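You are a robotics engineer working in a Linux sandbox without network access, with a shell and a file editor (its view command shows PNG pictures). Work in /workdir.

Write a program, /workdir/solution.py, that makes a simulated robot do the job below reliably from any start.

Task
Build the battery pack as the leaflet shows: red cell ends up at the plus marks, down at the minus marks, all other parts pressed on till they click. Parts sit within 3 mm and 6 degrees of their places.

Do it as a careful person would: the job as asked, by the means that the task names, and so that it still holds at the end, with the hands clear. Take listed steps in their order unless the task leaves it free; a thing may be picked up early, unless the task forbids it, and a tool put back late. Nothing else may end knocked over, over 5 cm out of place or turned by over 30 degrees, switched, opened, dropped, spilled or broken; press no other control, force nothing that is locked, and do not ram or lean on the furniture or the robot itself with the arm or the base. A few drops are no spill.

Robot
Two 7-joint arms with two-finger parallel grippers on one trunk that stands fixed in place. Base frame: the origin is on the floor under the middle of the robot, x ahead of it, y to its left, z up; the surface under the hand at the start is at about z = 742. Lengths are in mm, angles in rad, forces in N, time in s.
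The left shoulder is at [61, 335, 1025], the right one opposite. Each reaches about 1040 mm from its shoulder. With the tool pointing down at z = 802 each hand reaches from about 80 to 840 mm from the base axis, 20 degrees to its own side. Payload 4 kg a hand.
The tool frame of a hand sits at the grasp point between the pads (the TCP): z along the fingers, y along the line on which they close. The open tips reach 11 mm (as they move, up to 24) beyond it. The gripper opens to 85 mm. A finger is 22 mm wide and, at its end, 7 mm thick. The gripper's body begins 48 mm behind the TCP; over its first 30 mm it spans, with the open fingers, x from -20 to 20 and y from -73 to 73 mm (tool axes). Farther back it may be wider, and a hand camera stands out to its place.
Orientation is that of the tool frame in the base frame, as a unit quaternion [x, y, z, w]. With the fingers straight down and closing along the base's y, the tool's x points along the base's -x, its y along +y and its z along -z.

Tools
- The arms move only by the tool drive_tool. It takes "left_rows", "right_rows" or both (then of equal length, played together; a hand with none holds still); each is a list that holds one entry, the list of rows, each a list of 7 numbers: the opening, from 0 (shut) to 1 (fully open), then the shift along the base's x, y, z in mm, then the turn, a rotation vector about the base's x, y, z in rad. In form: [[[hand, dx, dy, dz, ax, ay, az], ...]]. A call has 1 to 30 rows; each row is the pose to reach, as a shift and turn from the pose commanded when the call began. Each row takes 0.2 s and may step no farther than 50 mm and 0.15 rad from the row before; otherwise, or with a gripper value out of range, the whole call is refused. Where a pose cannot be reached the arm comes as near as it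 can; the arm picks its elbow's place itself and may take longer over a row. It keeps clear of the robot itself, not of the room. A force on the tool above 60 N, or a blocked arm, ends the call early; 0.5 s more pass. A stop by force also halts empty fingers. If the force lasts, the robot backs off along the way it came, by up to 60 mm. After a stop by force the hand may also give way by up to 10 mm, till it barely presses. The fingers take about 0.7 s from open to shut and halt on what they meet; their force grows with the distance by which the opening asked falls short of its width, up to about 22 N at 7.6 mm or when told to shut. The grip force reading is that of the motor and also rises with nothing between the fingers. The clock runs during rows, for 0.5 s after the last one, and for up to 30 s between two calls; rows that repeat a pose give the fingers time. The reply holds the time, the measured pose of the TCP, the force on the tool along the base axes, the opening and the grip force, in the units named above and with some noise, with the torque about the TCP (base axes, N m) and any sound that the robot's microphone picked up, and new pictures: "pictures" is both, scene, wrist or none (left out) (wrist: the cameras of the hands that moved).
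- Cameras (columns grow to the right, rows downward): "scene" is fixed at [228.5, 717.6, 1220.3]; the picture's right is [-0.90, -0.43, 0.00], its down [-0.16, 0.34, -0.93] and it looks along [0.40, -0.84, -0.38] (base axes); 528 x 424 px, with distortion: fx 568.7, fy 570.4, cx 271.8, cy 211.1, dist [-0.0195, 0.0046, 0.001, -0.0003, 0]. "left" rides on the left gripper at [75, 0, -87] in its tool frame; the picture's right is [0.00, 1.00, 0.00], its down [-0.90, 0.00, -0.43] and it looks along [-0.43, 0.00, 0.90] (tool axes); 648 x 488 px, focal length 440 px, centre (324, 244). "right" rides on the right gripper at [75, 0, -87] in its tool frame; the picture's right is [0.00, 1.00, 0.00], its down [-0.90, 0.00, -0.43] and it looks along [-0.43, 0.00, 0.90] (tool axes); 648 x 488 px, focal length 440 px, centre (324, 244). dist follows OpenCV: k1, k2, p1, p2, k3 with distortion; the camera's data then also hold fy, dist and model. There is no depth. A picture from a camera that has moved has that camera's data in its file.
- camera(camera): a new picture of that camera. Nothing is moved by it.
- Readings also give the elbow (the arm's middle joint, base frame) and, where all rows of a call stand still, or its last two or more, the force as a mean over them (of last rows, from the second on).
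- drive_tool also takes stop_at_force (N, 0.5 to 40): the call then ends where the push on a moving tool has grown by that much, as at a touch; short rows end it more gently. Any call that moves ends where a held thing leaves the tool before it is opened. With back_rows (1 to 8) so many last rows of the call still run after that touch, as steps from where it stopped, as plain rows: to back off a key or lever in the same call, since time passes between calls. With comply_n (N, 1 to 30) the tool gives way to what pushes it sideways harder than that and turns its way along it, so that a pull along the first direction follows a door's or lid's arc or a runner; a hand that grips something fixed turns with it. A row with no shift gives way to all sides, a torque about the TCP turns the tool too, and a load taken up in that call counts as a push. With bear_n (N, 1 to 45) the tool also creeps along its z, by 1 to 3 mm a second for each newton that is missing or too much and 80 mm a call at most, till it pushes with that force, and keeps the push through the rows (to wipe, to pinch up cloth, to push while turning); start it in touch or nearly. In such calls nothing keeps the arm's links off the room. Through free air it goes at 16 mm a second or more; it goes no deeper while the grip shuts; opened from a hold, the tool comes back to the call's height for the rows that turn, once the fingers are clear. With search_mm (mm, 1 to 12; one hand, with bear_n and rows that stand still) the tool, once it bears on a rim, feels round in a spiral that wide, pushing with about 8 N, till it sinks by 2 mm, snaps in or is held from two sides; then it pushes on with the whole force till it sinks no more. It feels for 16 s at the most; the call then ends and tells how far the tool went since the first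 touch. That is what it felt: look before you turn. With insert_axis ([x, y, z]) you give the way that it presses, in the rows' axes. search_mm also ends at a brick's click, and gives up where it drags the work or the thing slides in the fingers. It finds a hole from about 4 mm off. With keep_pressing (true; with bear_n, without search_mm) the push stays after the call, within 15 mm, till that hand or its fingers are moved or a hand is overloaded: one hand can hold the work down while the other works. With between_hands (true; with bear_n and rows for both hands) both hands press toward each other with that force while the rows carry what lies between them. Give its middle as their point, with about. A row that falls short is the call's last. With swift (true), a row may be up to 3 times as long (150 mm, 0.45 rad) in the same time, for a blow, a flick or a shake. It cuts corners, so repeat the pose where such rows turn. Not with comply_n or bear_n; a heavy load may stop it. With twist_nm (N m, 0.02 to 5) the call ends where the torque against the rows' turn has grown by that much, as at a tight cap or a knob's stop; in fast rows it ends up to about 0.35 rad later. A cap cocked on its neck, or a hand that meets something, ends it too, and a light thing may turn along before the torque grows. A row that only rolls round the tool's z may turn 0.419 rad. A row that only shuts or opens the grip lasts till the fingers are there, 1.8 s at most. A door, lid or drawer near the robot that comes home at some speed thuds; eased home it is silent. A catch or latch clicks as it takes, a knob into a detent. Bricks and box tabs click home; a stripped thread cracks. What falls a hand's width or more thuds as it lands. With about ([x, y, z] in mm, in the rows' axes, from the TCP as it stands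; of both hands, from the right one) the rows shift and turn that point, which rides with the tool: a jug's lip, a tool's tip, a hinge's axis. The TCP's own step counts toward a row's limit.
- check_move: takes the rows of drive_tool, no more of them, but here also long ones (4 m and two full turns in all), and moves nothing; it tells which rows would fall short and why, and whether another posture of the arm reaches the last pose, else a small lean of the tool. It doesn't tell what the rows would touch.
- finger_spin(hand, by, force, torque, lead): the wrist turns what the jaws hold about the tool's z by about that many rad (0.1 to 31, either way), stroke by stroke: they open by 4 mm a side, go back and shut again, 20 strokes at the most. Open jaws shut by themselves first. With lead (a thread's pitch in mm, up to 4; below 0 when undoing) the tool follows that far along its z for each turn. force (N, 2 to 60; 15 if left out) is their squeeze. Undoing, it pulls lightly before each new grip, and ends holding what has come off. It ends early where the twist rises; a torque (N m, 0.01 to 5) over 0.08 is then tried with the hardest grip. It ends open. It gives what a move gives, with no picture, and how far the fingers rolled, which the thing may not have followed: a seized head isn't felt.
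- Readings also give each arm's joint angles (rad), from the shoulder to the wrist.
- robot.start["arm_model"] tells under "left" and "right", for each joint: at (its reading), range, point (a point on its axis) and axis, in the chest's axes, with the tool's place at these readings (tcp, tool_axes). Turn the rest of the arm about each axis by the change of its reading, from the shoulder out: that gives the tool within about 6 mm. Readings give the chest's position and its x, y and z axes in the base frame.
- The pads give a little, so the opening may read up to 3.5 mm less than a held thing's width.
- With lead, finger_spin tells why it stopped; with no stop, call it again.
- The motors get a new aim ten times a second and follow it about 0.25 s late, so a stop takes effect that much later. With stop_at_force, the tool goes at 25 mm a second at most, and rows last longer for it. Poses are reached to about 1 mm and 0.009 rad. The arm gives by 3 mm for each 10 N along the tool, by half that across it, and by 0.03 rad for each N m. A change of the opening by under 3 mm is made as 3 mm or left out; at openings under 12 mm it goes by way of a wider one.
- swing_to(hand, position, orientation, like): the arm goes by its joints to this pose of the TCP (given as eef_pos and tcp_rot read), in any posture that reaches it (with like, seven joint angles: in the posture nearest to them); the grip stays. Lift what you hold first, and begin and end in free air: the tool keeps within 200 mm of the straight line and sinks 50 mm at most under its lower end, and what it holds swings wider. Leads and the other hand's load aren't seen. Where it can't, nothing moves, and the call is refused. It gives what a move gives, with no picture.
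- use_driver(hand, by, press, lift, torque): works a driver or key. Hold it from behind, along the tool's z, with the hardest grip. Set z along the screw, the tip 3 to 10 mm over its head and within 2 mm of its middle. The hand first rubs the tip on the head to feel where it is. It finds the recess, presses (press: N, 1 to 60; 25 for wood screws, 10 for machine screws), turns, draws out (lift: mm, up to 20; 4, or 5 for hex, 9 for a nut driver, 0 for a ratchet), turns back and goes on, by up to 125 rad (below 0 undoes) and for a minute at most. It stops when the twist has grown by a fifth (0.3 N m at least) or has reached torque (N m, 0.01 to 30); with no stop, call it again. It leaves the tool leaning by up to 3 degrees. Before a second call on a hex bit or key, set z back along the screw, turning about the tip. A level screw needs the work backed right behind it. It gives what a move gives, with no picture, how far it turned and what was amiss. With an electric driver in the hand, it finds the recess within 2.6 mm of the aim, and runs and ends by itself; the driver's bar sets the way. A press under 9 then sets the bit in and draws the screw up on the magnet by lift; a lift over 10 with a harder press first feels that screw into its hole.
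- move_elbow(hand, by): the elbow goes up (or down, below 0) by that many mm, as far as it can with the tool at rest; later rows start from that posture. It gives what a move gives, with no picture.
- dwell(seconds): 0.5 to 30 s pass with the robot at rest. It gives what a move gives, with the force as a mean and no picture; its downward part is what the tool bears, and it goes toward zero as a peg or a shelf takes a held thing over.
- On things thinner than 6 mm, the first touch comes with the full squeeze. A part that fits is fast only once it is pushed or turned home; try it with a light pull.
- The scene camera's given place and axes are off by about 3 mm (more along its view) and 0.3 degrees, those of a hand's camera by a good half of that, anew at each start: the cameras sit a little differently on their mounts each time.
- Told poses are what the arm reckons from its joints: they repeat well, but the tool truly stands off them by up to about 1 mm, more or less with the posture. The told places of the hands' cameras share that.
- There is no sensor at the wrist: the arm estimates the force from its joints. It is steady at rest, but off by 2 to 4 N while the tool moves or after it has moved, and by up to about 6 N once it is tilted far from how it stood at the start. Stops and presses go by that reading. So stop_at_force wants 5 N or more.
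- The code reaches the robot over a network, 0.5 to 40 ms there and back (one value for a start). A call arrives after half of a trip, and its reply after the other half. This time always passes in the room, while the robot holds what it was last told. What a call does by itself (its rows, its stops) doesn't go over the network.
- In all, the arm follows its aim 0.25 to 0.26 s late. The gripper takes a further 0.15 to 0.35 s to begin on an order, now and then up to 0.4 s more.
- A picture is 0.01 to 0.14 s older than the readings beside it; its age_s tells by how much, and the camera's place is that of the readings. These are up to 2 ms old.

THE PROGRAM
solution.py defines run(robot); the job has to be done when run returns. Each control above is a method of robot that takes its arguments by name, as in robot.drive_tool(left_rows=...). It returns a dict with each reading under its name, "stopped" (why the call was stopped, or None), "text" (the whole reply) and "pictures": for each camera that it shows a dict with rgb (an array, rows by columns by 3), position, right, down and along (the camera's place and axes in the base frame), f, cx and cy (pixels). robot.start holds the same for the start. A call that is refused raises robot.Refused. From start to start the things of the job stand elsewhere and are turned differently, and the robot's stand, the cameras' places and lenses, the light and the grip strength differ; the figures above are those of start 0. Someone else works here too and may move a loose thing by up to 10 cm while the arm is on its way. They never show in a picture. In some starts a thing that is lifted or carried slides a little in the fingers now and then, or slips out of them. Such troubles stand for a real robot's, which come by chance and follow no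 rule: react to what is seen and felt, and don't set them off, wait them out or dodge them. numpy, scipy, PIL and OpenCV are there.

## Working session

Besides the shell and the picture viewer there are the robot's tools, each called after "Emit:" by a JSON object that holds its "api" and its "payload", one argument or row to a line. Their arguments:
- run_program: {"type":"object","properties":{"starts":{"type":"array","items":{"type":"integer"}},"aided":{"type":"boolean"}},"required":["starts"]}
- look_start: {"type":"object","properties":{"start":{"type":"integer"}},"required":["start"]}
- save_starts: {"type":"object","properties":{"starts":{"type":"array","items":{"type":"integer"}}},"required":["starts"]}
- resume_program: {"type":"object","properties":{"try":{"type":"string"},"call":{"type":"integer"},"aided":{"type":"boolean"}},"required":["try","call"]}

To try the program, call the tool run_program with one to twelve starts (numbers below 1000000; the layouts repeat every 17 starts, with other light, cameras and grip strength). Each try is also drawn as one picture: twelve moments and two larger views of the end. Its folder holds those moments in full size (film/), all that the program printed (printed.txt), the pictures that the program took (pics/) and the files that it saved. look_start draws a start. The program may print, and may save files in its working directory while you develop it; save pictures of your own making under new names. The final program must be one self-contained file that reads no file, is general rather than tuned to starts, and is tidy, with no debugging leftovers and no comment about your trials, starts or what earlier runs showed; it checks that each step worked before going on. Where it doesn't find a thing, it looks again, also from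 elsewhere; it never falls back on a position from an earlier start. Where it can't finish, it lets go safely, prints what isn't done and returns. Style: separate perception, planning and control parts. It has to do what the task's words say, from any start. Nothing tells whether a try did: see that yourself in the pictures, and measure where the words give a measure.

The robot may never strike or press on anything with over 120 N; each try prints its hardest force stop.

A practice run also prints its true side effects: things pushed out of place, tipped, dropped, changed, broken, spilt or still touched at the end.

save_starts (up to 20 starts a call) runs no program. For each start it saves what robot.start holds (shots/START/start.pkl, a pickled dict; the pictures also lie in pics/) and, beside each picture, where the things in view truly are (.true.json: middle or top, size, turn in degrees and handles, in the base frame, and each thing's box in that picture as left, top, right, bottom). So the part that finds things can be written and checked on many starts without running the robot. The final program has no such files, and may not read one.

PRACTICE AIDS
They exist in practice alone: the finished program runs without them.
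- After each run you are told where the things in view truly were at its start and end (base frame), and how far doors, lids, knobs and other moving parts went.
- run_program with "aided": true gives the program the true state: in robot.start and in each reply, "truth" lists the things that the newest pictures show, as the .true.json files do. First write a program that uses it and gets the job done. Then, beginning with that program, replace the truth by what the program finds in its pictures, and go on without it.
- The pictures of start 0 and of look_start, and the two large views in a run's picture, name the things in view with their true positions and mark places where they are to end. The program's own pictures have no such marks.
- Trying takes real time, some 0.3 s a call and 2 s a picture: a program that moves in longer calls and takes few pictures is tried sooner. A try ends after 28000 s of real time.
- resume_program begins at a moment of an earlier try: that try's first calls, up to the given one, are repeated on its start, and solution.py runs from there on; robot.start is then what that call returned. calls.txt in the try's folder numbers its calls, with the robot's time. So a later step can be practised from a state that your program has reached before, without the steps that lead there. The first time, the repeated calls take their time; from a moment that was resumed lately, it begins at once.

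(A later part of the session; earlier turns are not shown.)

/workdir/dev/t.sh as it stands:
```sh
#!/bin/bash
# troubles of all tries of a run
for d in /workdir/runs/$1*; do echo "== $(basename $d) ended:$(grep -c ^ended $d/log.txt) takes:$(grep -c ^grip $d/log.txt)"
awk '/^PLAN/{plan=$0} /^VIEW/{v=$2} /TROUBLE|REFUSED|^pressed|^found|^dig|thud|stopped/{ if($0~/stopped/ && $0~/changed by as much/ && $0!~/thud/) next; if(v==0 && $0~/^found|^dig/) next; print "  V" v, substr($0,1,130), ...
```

```bash
cd /workdir && ls && wc -l src/*.py && dev/t.sh 030
```

```text
__pycache__
data
dev
pics
runs
shots
solution.py
src
start0
  203 src/a_head.py
  113 src/b_shapes.py
  340 src/c_vision.py
  340 src/d_scene.py
  158 src/e_arm.py
  249 src/f_plan.py
   71 src/g_rig.py
  375 src/h_build.py
 1849 total
== 030_start0 ended:14 takes:15
 V9 TROUBLE the cell is not where it was <a cell with its red end up [370. 72. 777.] right seats 0.3
 V54 TROUBLE the fingers missed the fuse <the fuse [617. -342. 747.] right table 32.9
 V56 found fuse [539. -383. 747.] up [-0. 1. 0.03] 
 V57 REFUSED [0.374 0.681 -0.002 1.906 1.042 0.909 0.726] [0.97 0.57 0. 1.86 1.48 0.68 -2.23] 
== 030_start10 ended:14 takes:15
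== 030_start11 ended:17 takes:16
 V6 call 88.3 stopped in row 5 (left hand): the held thing left the tool; the commanded pose is now the measured one [] 
 V6 TROUBLE the cell slipped out of the hand <a cell with its red end up [655. 116. 781.] left seats 0.1
 V8 found cell [653. 117. 781.] up [-0. 0. 1.] 
 V56 call 476.1 stopped in row 2 (right hand): the held thing left the tool; the commanded pose is now the measured one [] 
 V56 TROUBLE the module slipped out of the hand <the module [829. -441. 752.] right table 16.1
 V58 found module [475. 120. 750.] up [-0. 0. 1.] 
== 030_start4 ended:6 takes:17
 V1 call 75.1 stopped in row 6 (left hand): the held thing left the tool; the commanded pose is now the measured one [] 
 V1 TROUBLE the cell slipped out of the hand <a cell with its red end up [443. 8. 775.] left seats 1.5
 V3 dig cell 25 [443. 6. 775.] 0.66 
 V3 found cell [443. 6. 775.] up [-0. 0. 1.] 
 V4 call 100.3 stopped (right hand): the held thing left the tool; the commanded pose is now the measured one ['heard: thud'] 
 V4 TROUBLE the cell slipped out of the hand <a cell with its red end up [443. 6. 775.] right seats 1.4
 V6 found cell [707. -72. 753.] up [-0. 1. -0.] 
 V7 call 125.0 stopped (left hand): the held thing left the tool; the commanded pose is now the measured one ['heard: thud'] 
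 V7 TROUBLE the cell slipped out of the hand <a cell with its red end up [620. 122. 781.] left seats 1.6
 V9 found cell [683. 39. 756.] up [-0.01 1. -0.06] 
 V26 call 307.3 stopped (left hand): the held thing left the tool; the commanded pose is now the measured one [] 
 V26 TROUBLE the cell slipped out of the hand <a cell with its red end up [473. -0. 751.] left seats 15.6
 V28 found cell [430. -39. 751.] up [0. 1. 0.] 
 V29 REFUSED [0.908 0.998 -0.019 0.824 0.155 1.447 1.642] [1.41 1.12 0. 0.75 0.83 1.06 1.65] 
 V29 REFUSED [0.908 0.998 -0.019 0.824 0.155 1.447 1.642] [1.16 1.06 -0.01 0.79 0.49 1.25 1.65] 
 V29 REFUSED [1.026 1.031 -0.028 0.798 0.332 1.358 1.642] [1.16 1.06 -0.01 0.79 0.49 1.25 1.65] 
 V29 REFUSED [1.026 1.031 -0.028 0.798 0.332 1.358 1.642] [1.09 1.04 -0.02 0.79 0.41 1.31 1.64] 
 V29 TROUBLE the robot refused a move: it found no way there; nothing moved <a cell with its red end up [430. -39. 751.] left table 23.6
 V31 REFUSED [0.833 1.204 -0.01 0.695 -0.827 1.119 -1.552] [0.47 0.85 0. 1.07 -0.91 1.01 1.63] 
 V39 call 451.4 stopped (left hand): the held thing left the tool; the commanded pose is now the measured one [] 
 V39 TROUBLE the cell slipped out of the hand <a cell with its red end down [602. 170. 781.] left seats 5.7
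 V41 found cell [679. 20. 756.] up [-0.09 0.99 0.06] 
 V44 REFUSED [0.471 1.159 -0.012 0.796 -0.627 1.653 2.234] [1.25 0.76 0. 1.29 0.8 1.35 1. ] 
 V44 REFUSED [0.853 0.96 -0.033 1.037 0.11 1.508 1.606] [1.25 0.76 0. 1.29 0.8 1.35 1. ] 
 V44 call 518.5 stopped (right hand): the held thing left the tool; the commanded pose is now the measured one [] 
 V44 TROUBLE the cell slipped out of the hand <a cell with its red end down [444. 108. 751.] right table 23.7
 V46 found cell [450. 20. 751.] up [0. 1. -0.] 
 V47 REFUSED [0.265 0.99 -0.075 1.203 -0.606 1.435 2.332] [1.25 0.76 0. 1.29 0.8 1.35 1. ] 
 V47 REFUSED [0.757 0.874 -0.044 1.248 0.106 1.393 1.663] [1.25 0.76 0. 1.29 0.8 1.35 1. ] 
 V47 REFUSED [0.995 0.815 -0.042 1.272 0.469 1.372 1.325] [1.25 0.76 0. 1.29 0.8 1.35 1. ] 
 V47 REFUSED [1.119 0.787 -0.03 1.279 0.642 1.367 1.159] [1.25 0.76 0. 1.29 0.8 1.35 1. ] 
 V47 TROUBLE the robot refused a move: it found no way there; nothing moved <a cell with its red end down [450. 20. 751.] right table 23.6
 V52 TROUBLE no hand can bring it to its place <a cell with its red end down [707. -73. 753.] left seats inf
 V54 found cell [707. -72. 753.] up [0. 1. 0.] 
 V54 TROUBLE no hand can bring it to its place <a cell with its red end down [707. -72. 753.] left seats inf
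 V56 found cell [706. -72. 753.] up [0. 1. 0.] 
 V56 TROUBLE no hand can bring it to its place <a cell with its red end down [706. -72. 753.] left seats inf
 V58 found cell [706. -72. 753.] up [0. 1. 0.] 
 V58 TROUBLE no hand can bring it to its place <a cell with its red end down [706. -72. 753.] left seats inf
 V60 found cell [706. -72. 753.] up [0. 1. 0.] 
 V60 TROUBLE no hand can bring it to its place <a cell with its red end down [706. -72. 753.] left seats inf
 V62 found cell [706. -72. 753.] up [0. 1. 0.] 
 V62 TROUBLE no hand can bring it to its place <a cell with its red end down [706. -72. 753.] left seats inf
 V64 found cell [707. -72. 753.] up [0. 1. 0.] 
 V64 TROUBLE no hand can bring it to its place <a cell with its red end down [707. -72. 753.] left seats inf
 V66 found cell [707. -72. 753.] up [0. 1. 0.] 
 V66 TROUBLE no hand can bring it to its place <a cell with its red end down [707. -72. 753.] left seats inf
 V68 found cell [707. -72. 753.] up [0. 1. 0.] 
 V68 TROUBLE no hand can bring it to its place <a cell with its red end down [707. -72. 753.] left seats inf
 V70 found cell [706. -72. 753.] up [0. 1. 0.] 
 V70 TROUBLE no hand can bring it to its place <a cell with its red end down [706. -72. 753.] left seats inf
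 V72 found cell [706. -72. 753.] up [0. 1. 0.] 
 V72 TROUBLE no hand can bring it to its place <a cell with its red end down [706. -72. 753.] left seats inf
 V74 found cell [706. -72. 753.] up [0. 1. 0.] 
 V74 TROUBLE no hand can bring it to its place <a cell with its red end down [706. -72. 753.] left seats inf
 V76 found cell [706. -72. 753.] up [0. 1. 0.] 
 V76 TROUBLE no hand can bring it to its place <a cell with its red end down [706. -72. 753.] left seats inf
 V78 found cell [706. -72. 753.] up [0. 1. 0.] 
 V78 TROUBLE no hand can bring it to its place <a cell with its red end down [706. -72. 753.] left seats inf
== 030_start7 ended:17 takes:17
 V5 call 99.9 stopped in row 6 (right hand): the held thing left the tool; the commanded pose is now the measured one [] 
 V5 TROUBLE the cell slipped out of the hand <a cell with its red end up [553. 68. 781.] right seats 0.1
 V7 found cell [554. 68. 781.] up [-0. -0. 1.] 
 V61 TROUBLE the base is not where it was <the fuse [381. 60. 745.] left seats 17.6
 V62 TROUBLE something lies where the fuse was to go <the fuse [381. 60. 745.] left seats 17.6
 V63 TROUBLE something lies where the fuse was to go <the fuse [381. 60. 745.] left seats 17.6
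 V66 found base [594. -204. 794.] up [-0.01 0. 1. ] 
== 030_start9 ended:18 takes:16
 V15 REFUSED [1.1 1.136 0.026 0.846 0.623 1.628 0.902] [1.02 0.39 0. 2.11 1.25 0.88 -2.4 ] 
```

```bash
cd /workdir && cat src/a_head.py src/b_shapes.py
```

```text
"""Builds the seven-cell battery pack of the leaflet with a two-armed robot.

The file has five parts: geometry, the shapes of the things, perception (finding those
shapes in the hand cameras' pictures), planning (grasps, postures, paths) and control.
Lengths are in mm, angles in rad, and a pose is a 4 x 4 matrix.
"""
import itertools
import math
import re
from contextlib import contextmanager, suppress
from dataclasses import dataclass, replace
from functools import lru_cache

import cv2
import numpy as np
from scipy.sparse.csgraph import dijkstra
from scipy.spatial.transform import Rotation

HANDS = ("left", "right")
UP = np.array([0.0, 0.0, 1.0])
TABLE_Z = 741.0     # between the bare top and the 2 mm mat on it


class Trouble(Exception):
    """A step did not work."""


def LOG(*words):
    with open('log.txt', 'a') as file:
        print(*words, file=file)


def KEEP(builder, view, count=[0]):
    import pickle
    count[0] += 1
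    LOG('VIEW', count[0])
    pickle.dump({'shot': builder.rig.last_shot, 'mount': {h: c.mount for h, c in builder.cameras.items()}, 'gains': view.gains, 'start': {k: builder.rig.robot.start[k] for k in ('arm_model', 'chest position', 'chest axes')}, 'hand': builder.rig.last_hand, 'truth': builder.rig.truth,
                 'things': [(t.kind.name, t.frame) for t in builder.scene.things], 'seated': [(s.kind.name, s.frame) for s in SEATS if s in builder.scene.seated],
                 'room': (builder.scene.room.mat_low, builder.scene.room.mat_high, builder.scene.room.fixtures[2][1]),
                 'load': builder.load and (builder.load.thing.kind.name, builder.load.frame)}, open('view%03d.pkl' % count[0], 'wb'))


# ======================================================================================
# Geometry
# ======================================================================================

def pose(position=(0, 0, 0), rotation=np.eye(3)):
    result = np.eye(4)
    result[:3, :3] = rotation
    result[:3, 3] = position
    return result


def turn(axis, degrees):
    """The pose that turns about the axis "x", "y" or "z"."""
    return pose(rotation=Rotation.from_euler(axis, degrees, degrees=True).as_matrix())


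def shift(x=0.0, y=0.0, z=0.0):
    return pose((x, y, z))


def inverse(frame):
    return pose(-frame[:3, :3].T @ frame[:3, 3], frame[:3, :3].T)


def carry(frame, points):
    """Points given in a frame (or in a stack of frames), in the frame's parent."""
    return points @ np.swapaxes(frame[..., :3, :3], -1, -2) + frame[..., None, :3, 3]


def unit(vectors):
    return vectors / np.maximum(np.linalg.norm(vectors, axis=-1, keepdims=True), 1e-9)


def rotation_between(start, end):
    return Rotation.from_matrix(end[:3, :3] @ start[:3, :3].T).as_rotvec()


def nudged(frame, twists, pivot, axes=np.eye(3)):
    """The frame shifted and turned about its point `pivot` by twists given in `axes`."""
    twists = np.asarray(twists, float)
    spin = Rotation.from_rotvec(twists[..., 3:] @ axes.T).as_matrix()
    result = np.zeros(twists.shape[:-1] + (4, 4))
    result[..., :3, :3] = spin @ frame[:3, :3]
    result[..., :3, 3] = (frame[:3, :3] @ pivot + frame[:3, 3] + twists[..., :3] @ axes.T
                          - result[..., :3, :3] @ pivot)
    result[..., 3, 3] = 1.0
    return result


def spread(shape, first, second):
    """How far a shape's points lie apart, at most, in two poses."""
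    return np.linalg.norm(carry(first, shape.corners) - carry(second, shape.corners), axis=1).max()


class Solid:
    """A convex prism of one paint, with rounded edges. A print is a thin one that has no bulk."""

    def __init__(self, outline, low, high, paint, rounding=0.0, is_print=False):
        outline = np.asarray(outline, float)
        count = len(outline)
        here = np.arange(count)
        after = (here + 1) % count
        sides = outline[after] - outline
        self.paint, self.rounding, self.is_print = paint, rounding, is_print
        self.corners = np.vstack([np.c_[outline, np.full(count, z)] for z in (low, high)])
        self.normals = np.vstack([unit(np.c_[sides[:, 1], -sides[:, 0], np.zeros(count)]),
                                  -UP, UP])
        self.edges = np.vstack([np.c_[here, after, here, np.full(count, count)],
                                np.c_[here + count, after + count, here, np.full(count, count + 1)],
                                np.c_[after, after + count, here, after]])

    def placed(self, frame):
        other = object.__new__(Solid)
        other.__dict__.update(self.__dict__, corners=carry(frame, self.corners),
                              normals=self.normals @ frame[:3, :3].T)
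        return other

    def surface(self, spacing):
        """Evenly spread points on the faces, with their normals and areas."""
        count = len(self.corners) // 2
        points, normals, areas = [], [], []
        faces = [[i, (i + 1) % count, (i + 1) % count + count, i + count] for i in range(count)]
        faces += [list(range(count)), list(range(count, 2 * count))]
        for face, normal in zip(faces, self.normals):
            ring = self.corners[face]
            along = unit(ring[1] - ring[0])
            axes = np.array([along, np.cross(normal, along)])
            flat = (ring - ring[0]) @ axes.T
            size = np.ptp(flat, axis=0)
            steps = np.maximum(np.round(size / spacing), 1).astype(int)
            grid = (np.mgrid[:steps[0], :steps[1]].reshape(2, -1).T + 0.5) * size / steps
            grid += flat.min(axis=0)
            contour = flat.astype(np.float32)
            grid = grid[[cv2.pointPolygonTest(contour, tuple(p), False) >= 0 for p in grid]]
            points.append(ring[0] + grid @ axes)
            normals.append(np.tile(normal, (len(grid), 1)))
            areas.append(np.full(len(grid), cv2.contourArea(contour) / max(len(grid), 1)))
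        return np.vstack(points), np.vstack(normals), np.concatenate(areas)


def block(x0, x1, y0, y1, z0, z1, paint, **finish):
    return Solid([(x0, y0), (x1, y0), (x1, y1), (x0, y1)], z0, z1, paint, **finish)


def drum(radius, z0, z1, paint, x=0.0, y=0.0, **finish):
    angles = np.arange(20) * math.pi / 10
    outline = 1.008 * radius * np.c_[np.cos(angles), np.sin(angles)] + (x, y)
    return Solid(outline, z0, z1, paint, **finish)


class Shape:
    """A rigid thing made of solids."""

    def __init__(self, solids, spacing=4.0):
        self.solids, self.spacing = solids, spacing
        self.paints = np.array([s.paint for s in solids])
        self.roundings = np.array([s.rounding for s in solids])
        self.bulky = np.array([not s.is_print for s in solids])
        self.normals = np.vstack([s.normals for s in solids])
        self.offsets = np.concatenate([(s.corners @ s.normals.T).max(axis=0) for s in solids])
        self.first_face = np.cumsum([0] + [len(s.normals) for s in solids[:-1]])
        first_corner = np.cumsum([0] + [len(s.corners) for s in solids[:-1]])
        self.corners = np.vstack([s.corners for s in solids])
        self.edges = np.vstack([
            np.c_[s.edges + (c, c, f, f), np.full(len(s.edges), index)]
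            for index, (s, c, f) in enumerate(zip(solids, first_corner, self.first_face))])
        self.middles = np.array([s.corners.mean(axis=0) for s in solids])
        self.centre = (self.corners.min(axis=0) + self.corners.max(axis=0)) / 2
        self.radius = np.linalg.norm(self.corners - self.centre, axis=1).max()
        self._skin = None

    def gaps(self, points):
        """How far points lie outside each solid (below zero: inside)."""
        return np.maximum.reduceat(points @ self.normals.T - self.offsets, self.first_face, axis=-1)

    def cast(self, eye, rays):
        """For unit rays from one point: the distance to the first solid met, and its index."""
        depth, index = np.full(len(rays), np.inf), np.full(len(rays), -1)
        near = np.linalg.norm(np.cross(rays, self.centre - eye), axis=1) < self.radius
        if near.any():
            slope = (rays[near] @ self.normals.T).astype(np.float32)
            slope[slope == 0] = 1e-9
            reach = (self.offsets - self.normals @ eye).astype(np.float32) / slope
            enter = np.maximum.reduceat(np.where(slope < 0, reach, -np.inf), self.first_face, axis=1)
            leave = np.minimum.reduceat(np.where(slope > 0, reach, np.inf), self.first_face, axis=1)
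            enter[(enter > leave) | (enter < 0)] = np.inf
            depth[near] = enter.min(axis=1)
            index[near] = np.where(np.isfinite(depth[near]), enter.argmin(axis=1), -1)
        return depth, index

    @property
    def skin(self):
        """Points on the outer surface: places, normals, areas and paints."""
        if self._skin is None:
            pieces = [(*s.surface(self.spacing / 2 if s.is_print else self.spacing), s.paint)
                      for s in self.solids]
            points, normals, areas = (np.concatenate([p[k] for p in pieces]) for k in range(3))
            paints = np.concatenate([np.full(len(p[0]), p[3]) for p in pieces])
            bare = (self.gaps(points + 0.03 * normals).min(axis=1) > 0) & (areas > 1.0)
            self._skin = points[bare], normals[bare], areas[bare], paints[bare]
        return self._skin


# ======================================================================================
# The shapes of the things
# ======================================================================================

DARK, LIGHT, GREY, RED, ORANGE, TEAL, BLUE, BOARD, GOLD, MAT, CLUTTER, ANY = range(12)

SOCKET_X = 26.0 * np.arange(-3, 4)      # along the base, from its red post to its black one
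FILM = 0.1                              # thickness given to a print


def patch(x0, x1, y0, y1, z, paint):
    return block(x0, x1, y0, y1, z, z + FILM, paint, is_print=True)


def spot(radius, z, paint, x=0.0, y=0.0):
    return drum(radius, z, z + FILM, paint, x, y, is_print=True)


def base_solids():
    solids = [block(-177, 179.5, -33.6, 33.6, 0, 4, DARK), block(-93.5, 93.5, -15.5, 15.5, 4, 20, DARK),
              block(-117, -95, -12, 12, 4, 66, RED), drum(3.7, 66, 83, RED, -106),
              block(95, 117, -12, 12, 4, 66, DARK), drum(5.2, 66, 83, DARK, 106),
              block(-165, -135, -5, 5, 4, 17, GREY),
              block(151, 165, -20, 4, 4, 17, LIGHT),
              block(151, 165, 6, 20, 4, 17, LIGHT)]
    for index, x in enumerate(SOCKET_X):
        solids.append(spot(12.3, 20, ANY, x))
        for y in (-25, 25):
            if index % 2:
                solids.append(patch(x - 6.5, x + 6.5, y - 1.75, y + 1.75, 4, LIGHT))
            else:
                solids += [patch(x - 6.5, x + 6.5, y - 1.75, y + 1.75, 4, RED),
                           patch(x - 1.75, x + 1.75, y + 1.75, y + 6.5, 4, RED),
                           patch(x - 1.75, x + 1.75, y - 6.5, y - 1.75, 4, RED)]
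    return solids


def holder_solids():
    arc = np.linspace(-math.pi / 2, math.pi / 2, 11)
    end = np.vstack([[(93.5, -15.5)], np.c_[105.5 + 15.5 * np.cos(arc), 15.5 * np.sin(arc)], [(93.5, 15.5)]])
    solids = [Solid(-end, 0, 18, RED), Solid(end, 0, 18, GREY), block(-93.5, 93.5, -15.5, 15.5, 0, 18, GREY)]
    for z in (-FILM, 18):
        solids += [spot(11.2, z, ANY, x) for x in SOCKET_X]
        solids += [spot(4.7, z, ANY, -106), spot(6.0, z, ANY, 106)]
    return solids


RACK_HOLES = [(x, -24.0) for x in (-60, -20, 20, 60)] + [(x, 24.0) for x in (-40, 0, 40)]

BASE = Shape(base_solids(), spacing=9.0)
HOLDER = Shape(holder_solids(), spacing=6.0)
CELL = Shape([drum(10.5, -35, 25.3, TEAL, rounding=1.2), drum(10.5, 25.3, 34, RED, rounding=0.3),
              drum(4.3, 34, 35, LIGHT), spot(8.7, -35 - FILM, LIGHT)], spacing=5.0)
LINK = Shape([block(-25, 25, -11.3, 11.3, 10, 22, BLUE, rounding=1.2), block(-18.2, 18.2, -4, 4, 22, 23, LIGHT),
              drum(10.7, 0, 10, ANY, -13), drum(10.7, 0, 10, ANY, 13)], spacing=3.5)
CAP = Shape([drum(12, 10, 22, RED, rounding=0.6), drum(10.7, 0, 10, ANY), drum(4.8, 22, 27.5, ANY),
             drum(4.8, 27.5, 29, GOLD, rounding=0.5)], spacing=3.0)
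MODULE = Shape([block(-15, 15, -25, 25, 8, 20, BOARD, rounding=1.2), block(-4, 4, -17.2, 1, 0, 8, LIGHT),
                block(-4, 4, 9, 17.2, 0, 8, LIGHT), patch(-7, 7, -21.3, -17, 20, LIGHT),
                patch(-5, 5, 8.5, 16.8, 20, DARK), patch(-9.5, -3.5, -4.5, -0.5, 20, DARK),
                patch(1.8, 7.8, -4.5, -0.5, 20, DARK)], spacing=3.0)
FUSE = Shape([block(-14.4, 14.4, -4, 4, 10.5, 29, ORANGE, rounding=0.6),
              block(-15.5, 15.5, -5, 5, 29, 32, ORANGE, rounding=0.8), block(-12, 12, -1.5, 1.5, 0, 10.5, ORANGE, rounding=0.3),
              *(block(x, x + 8.1, y, y + FILM, 0.7, 10.5, ANY, is_print=True)
                for x in (-11.8, 3.7) for y in (-1.5 - FILM, 1.5))], spacing=3.0)
RACK = Shape([block(-80, 80, -44, 44, 0, 4, LIGHT)]
             + [drum(14, 4, 20, LIGHT, x, y) for x, y in RACK_HOLES]
             + [spot(11.5, 20, ANY, x, y) for x, y in RACK_HOLES], spacing=9.0)
STAND = Shape([block(-24, 24, -51.5, 51.5, 0, 3, LIGHT), block(-7, 7, -3, 35, 3, 13, LIGHT),
               block(-15, 15, -42, -32, 3, 16, LIGHT)], spacing=6.0)
SIDEWAYS = pose(rotation=np.array([[0.0, 0, 1], [1, 0, 0], [0, 1, 0]]))     # outlines in y and z
LEAFLET = Shape([Solid([(-96.5, 0), (-93, 0), (46, 262), (43, 264)], -210, 210, CLUTTER).placed(SIDEWAYS),
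                 Solid([(-90, 0), (96, 0), (45, 255)], -203, 203, ANY).placed(SIDEWAYS),
                 patch(-210, 210, -150, -97, 0, MAT), patch(-260, -210, -150, 0, 0, MAT),
                 patch(210, 260, -150, 0, 0, MAT)], spacing=22.0)


def tip_reach(width):
    """How far the fingertips stand beyond the TCP at an opening."""
    return 10.8 + 0.92 * (math.sqrt(57.15 ** 2 - (width / 2 - 4.6) ** 2) - 42.8)


def bar(start, end, radius):
    """The outline of a straight bar between two points."""
    along = radius * unit(np.subtract(end, start))
    across = np.array([-along[1], along[0]])
    return [start - along - across, end + along - across, end + along + across, start - along + across]


def pad_solids(width):
    tip, bevel = tip_reach(width), 3.0
    outline = [(-11, tip - 38), (11, tip - 38), (11, tip - bevel), (11 - bevel, tip),
               (bevel - 11, tip), (-11, tip - bevel)]
    pad = Solid(outline, -width / 2 - 6.6, -width / 2, ANY).placed(turn("x", 90))
    return [pad, pad.placed(turn("z", 180))]


@lru_cache(maxsize=64)
def gripper_shape(width):
    """The hand in its tool frame, with its linkage, body and cameras."""
    tip, half = tip_reach(width), width / 2
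    knuckle, crank = np.array([half + 26, tip - 52]), np.array([62.5, -67 - 0.33 * width])
    back = block(-7.5, 7.5, half + 6.6, half + 13.5, tip - 42, tip - 6.5, ANY)
    finger = [block(-13.5, 13.5, half + 1, half + 14, tip - 52, tip - 39, ANY),
              Solid(bar(knuckle, crank, 6.5), -13.5, 13.5, ANY).placed(SIDEWAYS),
              Solid(bar(np.array([half + 10, tip - 46]), knuckle, 6), -13.5, 13.5, ANY).placed(SIDEWAYS),
              Solid(bar(np.array([half + 3, tip - 58]), np.array([13.0, -86]), 6.5), -19, 19, ANY).placed(SIDEWAYS)]
    body = [Solid([(-42, -95), (42, -95), (42, -78), (16, -48), (-16, -48), (-42, -78)], -19, 19, ANY).placed(SIDEWAYS),
            drum(40, -250, -88, ANY), block(-56, -32, -18, 18, -130, -86, ANY),
            block(38, 95, -18, 18, -120, -86, ANY), block(30, 88, -46, 46, -175, -120, ANY)]
    return Shape(pad_solids(width) + [s.placed(turn("z", side)) for s in [back, *finger] for side in (0, 180)] + body)
```

```bash
cd /workdir && cat src/c_vision.py
```

```text
# ======================================================================================
# Perception: pictures, and fitting a shape to them
# ======================================================================================

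MAT_TINT = np.array([0.645, 1.0, 0.825])
PAINT_WEIGHT = {DARK: 0.25, LIGHT: 0.6, GREY: 0.5, RED: 1.5, CLUTTER: 0.4, ANY: 0.0}
SIGHT_LINES = unit(np.array([(x, y, z) for x in range(-2, 3) for y in range(-2, 3)
                             for z in range(-2, 3) if max(abs(x), abs(y), abs(z)) == 2], float))


def ramp(values, zero, one):
    return np.clip((values - zero) / (one - zero), 0, 1)


def band(values, low_zero, low_one, high_one, high_zero):
    return ramp(values, low_zero, low_one) * ramp(values, high_zero, high_one)


def white_balance(rgb, gains):
    """Gains that give the green mat its own tint; the old ones where too little of it shows."""
    pixels = rgb[::4, ::4].reshape(1, -1, 3)
    hue, saturation, value = cv2.cvtColor(pixels * gains, cv2.COLOR_RGB2HSV)[0].T
    mat = (abs(hue - 149) < 19) & (abs(saturation - 0.35) < 0.1) & (abs(value - 0.58) < 0.33)
    if mat.mean() < 0.08:
        return gains
    tint = np.median(pixels[0, mat] / pixels[0, mat, 1:2], axis=0)
    return (MAT_TINT / tint).astype(np.float32)


def paint_maps(rgb):
    """How well each pixel fits each paint, from 0 to 1."""
    hue, saturation, value = cv2.split(cv2.cvtColor(rgb, cv2.COLOR_RGB2HSV))
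    hue = (hue + 30) % 360 - 30
    saturation = saturation * value / np.maximum(value, 0.2)
    neutral = ramp(saturation, 0.27, 0.17)
    maps = np.zeros(hue.shape + (ANY + 1,), np.float32)
    maps[..., DARK] = neutral * ramp(value, 0.62, 0.42)
    maps[..., LIGHT] = neutral * ramp(value, 0.32, 0.55)
    maps[..., GREY] = neutral * ramp(value, 0.18, 0.32)
    maps[..., RED] = band(hue, -25, -12, 12, 21) * ramp(saturation, 0.25, 0.42)
    maps[..., ORANGE] = band(hue, 16, 24, 42, 50) * ramp(saturation, 0.48, 0.58)
    maps[..., GOLD] = band(hue, 18, 28, 58, 70) * ramp(saturation, 0.2, 0.4)
    maps[..., TEAL] = band(hue, 158, 166, 193, 201) * ramp(saturation, 0.32, 0.44)
    glare = ramp(value, 0.45, 0.75)
    maps[..., BLUE] = band(hue, 200, 210, 235, 245) * ramp(saturation + 0.17 * glare, 0.38, 0.47)
    maps[..., BOARD] = (band(hue, 70, 90, 140, 146) * ramp(saturation + 0.08 * glare, 0.12, 0.22)
                        + band(hue, 140, 146, 150, 157) * ramp(saturation, 0.46, 0.54))
    maps[..., MAT] = band(hue, 138, 145, 157, 163) * band(saturation, 0.22, 0.28, 0.44, 0.5)
    wood = band(hue, 20, 27, 50, 62) * band(saturation, 0.22, 0.29, 0.5, 0.58)
    maps[..., CLUTTER] = 1 - np.maximum(maps[..., MAT], wood)
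    return maps


class View:
    """One picture of a hand camera, with what is known about that hand."""

    def __init__(self, shot, mount, gains):
        picture, self.tool = shot.picture, shot.tool
        rgb = picture["rgb"].astype(np.float32) / 255
        self.gains = white_balance(rgb, gains)
        self.rgb = cv2.GaussianBlur(rgb * self.gains, (0, 0), 0.6)
        self.maps = paint_maps(self.rgb)
        self.size = np.array(rgb.shape[1::-1])
        self.focal, self.centre = picture["f"], np.array([picture["cx"], picture["cy"]]) - 0.5
        axes = Rotation.from_matrix(np.array([picture[k] for k in ("right", "down", "along")]).T).as_matrix()
        camera = self.tool @ mount @ inverse(self.tool) @ pose(picture["position"], axes)
        self.eye, self.axes = camera[:3, 3], camera[:3, :3]
        self.lens = np.vstack([np.c_[self.focal * np.eye(2), self.centre], UP]) @ inverse(camera)[:3]
        self.hand = gripper_shape(round(shot.width, 1))
        self.hidden = self.cover(self.hand, self.tool, grow=3)
        self.hidden[[0, -1]] = self.hidden[:, [0, -1]] = True
        self.claim([])

    def claim(self, things, afresh=True):
        """Notes for each pixel the depth and the paint of the known thing that it shows."""
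        if afresh:
            self.depth = np.where(self.hidden, 0, np.inf).astype(np.float32)
            self.paint = np.full(self.hidden.shape, -1, np.int8)
        for shape, frame in things:
            rows, columns = 2 * np.array(np.nonzero(self.cover(shape, frame)[::2, ::2]))
            pixels = np.c_[columns, rows] + 0.5
            distance, paint = first_met(self, pixels, [(shape, frame)])
            depth = distance * (self.rays(pixels) @ self.axes[:, 2])
            nearer = depth < self.depth[rows, columns]
            for down, right in ((0, 0), (0, 1), (1, 0), (1, 1)):
                where = rows[nearer] + down, columns[nearer] + right
                self.depth[where], self.paint[where] = depth[nearer], paint[nearer]
        self.depth[self.hidden] = 0

    def project(self, points):
        local = (points - self.eye) @ self.axes
        depth = np.maximum(local[..., 2], 1e-3)
        return self.centre + self.focal * local[..., :2] / depth[..., None], depth

    def rays(self, pixels):
        return unit(np.c_[(pixels - self.centre) / self.focal, np.ones(len(pixels))]) @ self.axes.T

    def on_level(self, pixels, height):
        """Where the pixels' rays meet a level plane."""
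        rays = self.rays(pixels)
        return self.eye + rays * ((height - self.eye[2]) / np.minimum(rays[:, 2], -1e-3))[:, None]

    def inside(self, pixels, border=1):
        return ((pixels > border) & (pixels < self.size - 1 - border)).all(axis=-1)

    def frames(self, shape, frames):
        """Whether a thing may show in the picture, for a pose or a stack of poses."""
        pixels, depth = self.project(carry(frames, shape.centre[None])[..., 0, :])
        return self.inside(pixels, -1.3 * self.focal * shape.radius / depth[..., None]) & (depth > 20)

    def cover(self, shape, frame, grow=0):
        """The mask of the pixels that a thing fills."""
        mask = np.zeros(self.maps.shape[:2], np.uint8)
        for solid in shape.solids:
            pixels, depth = self.project(carry(frame, solid.corners))
            if not solid.is_print and (depth > 20).sum() > len(depth) / 2:
                hull = cv2.convexHull(np.clip(pixels[depth > 5], -9000, 9000).round().astype(np.int32))
                cv2.fillConvexPoly(mask, hull, 1)
        return cv2.dilate(mask, np.ones((2 * grow + 1,) * 2, np.uint8)) > 0

    def sample(self, image, pixels):
        pixels = pixels.astype(np.float32)
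        return cv2.remap(image, pixels[..., 0], pixels[..., 1], cv2.INTER_LINEAR,
                         borderMode=cv2.BORDER_REPLICATE)

    def fit_of(self, pixels, paints):
        columns, rows = np.moveaxis(np.clip(pixels + 0.5, 0, self.size - 1).astype(np.int32), -1, 0)
        return self.maps[rows, columns, paints]

    def evidence(self, frames, points, paints):
        """For points in each of a stack of frames: how well the picture fits their paints, and
        whether that is news, which it is if they are in sight and no known thing explains the paint."""
        matrices = (self.lens @ frames).astype(np.float32)
        across, down, depth = np.swapaxes(matrices[..., :3] @ points.T.astype(np.float32) + matrices[..., 3:], 0, 1)
        depth = np.maximum(depth, 1)
        columns = np.clip(across / depth + 0.5, 0, self.size[0] - 1).astype(np.int32)
        index = np.clip(down / depth + 0.5, 0, self.size[1] - 1).astype(np.int32) * int(self.size[0]) + columns
        return (self.maps.take(index * (ANY + 1) + paints),
                (self.depth.take(index) > depth - 3) & (self.paint.take(index) != paints))


def exposure(shape):
    """For each sight line: which skin points the shape itself does not hide."""
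    if not hasattr(shape, "exposed"):
        points = shape.skin[0]
        shape.exposed = np.zeros((len(SIGHT_LINES), len(points)), bool)
        for index, line in enumerate(SIGHT_LINES):
            eye = shape.centre + 10 * shape.radius * line
            distance = np.linalg.norm(points - eye, axis=1)
            shape.exposed[index] = shape.cast(eye, unit(points - eye))[0] > distance - 1.0
    return shape.exposed


def paint_score(shape, poses, views, count=None, strictness=1.0):
    """For each pose: the skin area seen in its own paint less `strictness` times that seen
    in another, and the area seen at all. Faces seen at a slant count for less."""
    points, normals, areas, paints = shape.skin
    weights = areas * np.array([PAINT_WEIGHT.get(p, 1.0) for p in paints])
    chosen = np.flatnonzero(weights)
    if count and count < len(chosen):
        marks = (np.arange(count) + 0.5) / count * weights.sum()
        chosen = np.searchsorted(np.cumsum(weights), marks)
        weights = np.full(len(weights), weights.sum() / count)
    points, normals, weights, paints = points[chosen], normals[chosen], weights[chosen], paints[chosen]
    exposed = exposure(shape)[:, chosen]
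    score, seen = np.zeros(len(poses)), np.zeros(len(poses))
    for view in views:
        near = np.flatnonzero(view.frames(shape, poses))
        for some in np.array_split(near, len(near) * len(points) // 100000 + 1) if len(near) else ():
            eyes = np.einsum("nij,ni->nj", poses[some, :3, :3], view.eye - poses[some, :3, 3])
            lines = unit(eyes - shape.centre)
            fit, news = view.evidence(poses[some], points, paints)
            area = np.maximum(lines @ normals.T - 0.15, 0) * weights * news
            area *= exposed[(lines @ SIGHT_LINES.T).argmax(axis=1)]
            score[some] += (area * (fit - strictness * (1 - fit))).sum(axis=1)
            seen[some] += area.sum(axis=1)
    return score, seen


def improve(shape, frame, views, scatter, strictness=1.0, rounds=7, tries=90, axes=np.eye(3)):
    """Raises the paint score by a random search that narrows as it goes."""
    random = np.random.default_rng(0)
    middle, scatter = np.zeros(6), np.array(scatter, float)
    for _ in range(rounds):
        twists = middle + scatter * random.standard_normal((tries, 6))
        twists[0] = middle
        score, _ = paint_score(shape, nudged(frame, twists, shape.centre, axes), views, 300, strictness)
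        best = twists[np.argsort(-score)[:tries // 7]]
        scatter = 0.35 * scatter + 0.65 * np.sqrt(((best - middle) ** 2).mean(axis=0))
        middle = best.mean(axis=0)
    return nudged(frame, middle, shape.centre, axes)


def first_met(view, pixels, things):
    """Distance to and paint of the first solid along the pixels' rays (-1 where there is none)."""
    rays = view.rays(pixels)
    depth, paint = np.full(len(rays), np.inf), np.full(len(rays), -1)
    for shape, frame in things:
        distance, index = shape.cast((view.eye - frame[:3, 3]) @ frame[:3, :3], rays @ frame[:3, :3])
        nearer = distance < depth
        depth[nearer], paint[nearer] = distance[nearer], shape.paints[index[nearer]]
    return depth, paint


def outline(shape, frame, view, others, spacing):
    """Points on the shape's visible paint borders: their places on the shape,
    their outward normals in the picture, and the paints inside and outside."""
    eye = (view.eye - frame[:3, 3]) @ frame[:3, :3]
    front = shape.normals @ eye > shape.offsets
    edges = shape.edges[front[shape.edges[:, 2]] != front[shape.edges[:, 3]]]
    pixels, depth = view.project(carry(frame, shape.corners))
    edges = edges[(depth[edges[:, 0]] > 25) & (depth[edges[:, 1]] > 25)]
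    spans = pixels[edges[:, 1]] - pixels[edges[:, 0]]
    lengths = np.linalg.norm(spans, axis=1)
    marks = np.arange(spacing / 2, lengths.sum(), spacing)
    which = np.searchsorted(np.cumsum(lengths), marks)
    share = ((np.cumsum(lengths)[which] - marks) / lengths[which])[:, None]
    points = share * shape.corners[edges[which, 0]] + (1 - share) * shape.corners[edges[which, 1]]
    normals = unit(spans[which] @ [[0, 1], [-1, 0]])
    pixels, _ = view.project(carry(frame, points))
    middles, _ = view.project(carry(frame, shape.middles[edges[which, 4]]))
    normals *= np.sign(((pixels - middles) * normals).sum(axis=1))[:, None]
    shown = view.inside(pixels, 4)
    points, normals, pixels, edges = (a[shown] for a in (points, normals, pixels, edges[which]))
    own = shape.paints[edges[:, 4]]
    things = [(shape, frame), *others]
    distance = np.linalg.norm(points - eye, axis=1)
    depth, _ = first_met(view, pixels, things)
    _, inner = first_met(view, pixels - 1.5 * normals, things)
    beyond, outer = first_met(view, pixels + 1.5 * normals, things)
    keep = (depth > distance - 1.0) & (inner == own) & (outer != own) & (beyond > distance - 4.0)
    first, second = shape.normals[edges[:, 2]], shape.normals[edges[:, 3]]
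    mitre = (first + second) / (1 + (first * second).sum(axis=1))[:, None]
    grazing = unit(np.cross(np.cross(first, second), points - eye))
    grazing *= np.sign((grazing * mitre).sum(axis=1))[:, None]
    points = points + shape.roundings[edges[:, 4], None] * (grazing - mitre)
    return points[keep], normals[keep], own[keep], np.where(outer[keep] < 0, ANY, outer[keep])


def find_borders(view, pixels, normals, inner, outer, reach):
    """How far along each normal the paint border really lies, and how sure that is."""
    steps = np.arange(-reach - 3, reach + 4)
    lines = pixels[:, None] + steps[:, None] * normals[:, None]
    colours = view.sample(view.rgb, lines)
    change = view.fit_of(lines, inner[:, None]) - view.fit_of(lines, outer[:, None])
    fall = (change[:, :-6] + change[:, 1:-5] - change[:, 5:-1] - change[:, 6:]) / 2
    fall = np.clip(fall, 0, 1) + np.where((inner == ANY) & np.isin(outer, (ANY, DARK, GREY)), 0.4, 0.05)[:, None]
    slope = np.linalg.norm(colours[:, 4:-2] - colours[:, 2:-4], axis=-1)
    best = (fall * np.sqrt(slope) * np.exp(-0.5 * (steps[3:-3] / reach) ** 2)).argmax(axis=1)
    rows = np.arange(len(best))
    local = colours[rows[:, None], best[:, None] + np.arange(7)]
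    contrast = local[:, 5] - local[:, 1]
    rise = np.maximum((np.diff(local, axis=1) * contrast[:, None]).sum(axis=-1), 0) ** 2 + 1e-12
    fine = (rise * np.arange(-2.5, 3)).sum(axis=1) / rise.sum(axis=1)
    sure = np.minimum(2 * fall[rows, best], 1) * ramp(np.linalg.norm(contrast, axis=1), 0.02, 0.1)
    return steps[3:-3][best] + fine, sure


@dataclass
class Fit:
    frame: np.ndarray
    found: float        # the share of the visible paint borders that lie where they should
    length: float       # of those borders, in pixels

    @property
    def merit(self):
        return self.found * self.length / (self.length + 25)


def fit_edges(shape, frame, views, doubt, others=(), axes=np.eye(3), reaches=(8, 5, 3, 2), hand=True):
    """Fits the shape's paint borders to the pictures. `doubt` tells how far the given pose may be
    off in `axes`; the other things, and the hand unless told otherwise, may hide the borders.
    Of several pictures each may be shifted by a few pixels, as the cameras' axes are not exact."""
    views = [view for view in views if view.frames(shape, frame)]
    start, doubt, slack = frame, np.asarray(doubt, float), 1.5 * (len(views) > 1)
    state = np.zeros(6 + 2 * len(views))
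    for reach in reaches:
        matches, length = [], 0
        for index, view in enumerate(views):
            spacing = np.clip(shape.radius * view.focal / np.linalg.norm(
                carry(frame, shape.centre[None])[0] - view.eye) / 30, 2.0, 5.0)
            points, normals, inner, outer = outline(
                shape, frame, view, [*others, (view.hand, view.tool)] if hand else others, spacing)
            if len(points) >= 4:
                slide = np.zeros((len(state) - 6, len(points)))
                slide[2 * index:2 * index + 2] = slack * normals.T
                pixels = view.project(carry(frame, points))[0] + normals * (state[6:] @ slide)[:, None]
                offset, sure = find_borders(view, pixels, normals, inner, outer, reach)
                matches.append((view, points, normals, pixels + offset[:, None] * normals, sure, slide))
                length += spacing * len(points)
        if not matches:
            return Fit(start, 0.0, 0)
        sure, slide = (np.hstack([match[k] for match in matches]) for k in (4, 5))
        for scale in (reach / 2, reach / 3, reach / 4):
            probes = nudged(start, (state[:6] + 1e-3 * np.eye(7, 6, -1)) * doubt, shape.centre, axes)
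            misses = np.hstack([((view.project(carry(probes, points))[0] - seen) * normals).sum(axis=-1)
                                for view, points, normals, seen, _, _ in matches]) + state[6:] @ slide
            slopes = np.vstack([(misses[1:] - misses[0]) / 1e-3, slide])
            weighted = slopes * 0.5 * sure / (1 + (misses[0] / scale) ** 2) ** 2
            step = np.linalg.solve(weighted @ slopes.T + np.eye(len(state)), -weighted @ misses[0] - state)
            state = state + step
        frame = nudged(start, state[:6] * doubt, shape.centre, axes)
    return Fit(frame, float(np.mean(sure * (abs(misses[0] + step @ slopes) < 1.3))), length)


@dataclass
class Shot:
    """A picture, with the pose and the opening of the hand that took it."""
    picture: dict
    tool: np.ndarray
    width: float


class HandCamera:
    """Turns one hand's shots into views."""

    def __init__(self):
        self.gains, self.mount = np.ones(3, np.float32), np.eye(4)

    def calibrate(self, shots):
        """Finds how the camera really sits on the hand from the dark pads, in shots with the hand open."""
        last = shots[-1]
        blend = np.mean([shot.picture["rgb"] for shot in shots], axis=0)
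        view = View(Shot({**last.picture, "rgb": blend}, last.tool, last.width), np.eye(4), self.gains)
        pads = Shape(pad_solids(last.width))
        points, normals, _, _ = outline(pads, last.tool, view, [(view.hand, last.tool)], 4.0)
        offsets = np.mgrid[-6:6.1:0.6, -6:6.1:0.6, -10:10.1:1].reshape(3, -1).T @ view.axes.T
        pixels, _ = view.project(carry(last.tool, points) + offsets[:, None])
        brightness = cv2.GaussianBlur(view.rgb.mean(axis=2), (0, 0), 1.5)
        contrast = view.sample(brightness, pixels + 2 * normals) - view.sample(brightness, pixels - 2 * normals)
        seen = fit_edges(pads, shift(*offsets[contrast.sum(axis=1).argmax()]) @ last.tool, [view],
                         [3, 3, 3, 1e-4, 1e-4, 0.005], axes=view.axes, reaches=(5, 3, 2), hand=False)
        self.mount = inverse(seen.frame) @ last.tool

    def view(self, shot):
        view = View(shot, self.mount, self.gains)
        self.gains = view.gains
        return view
```

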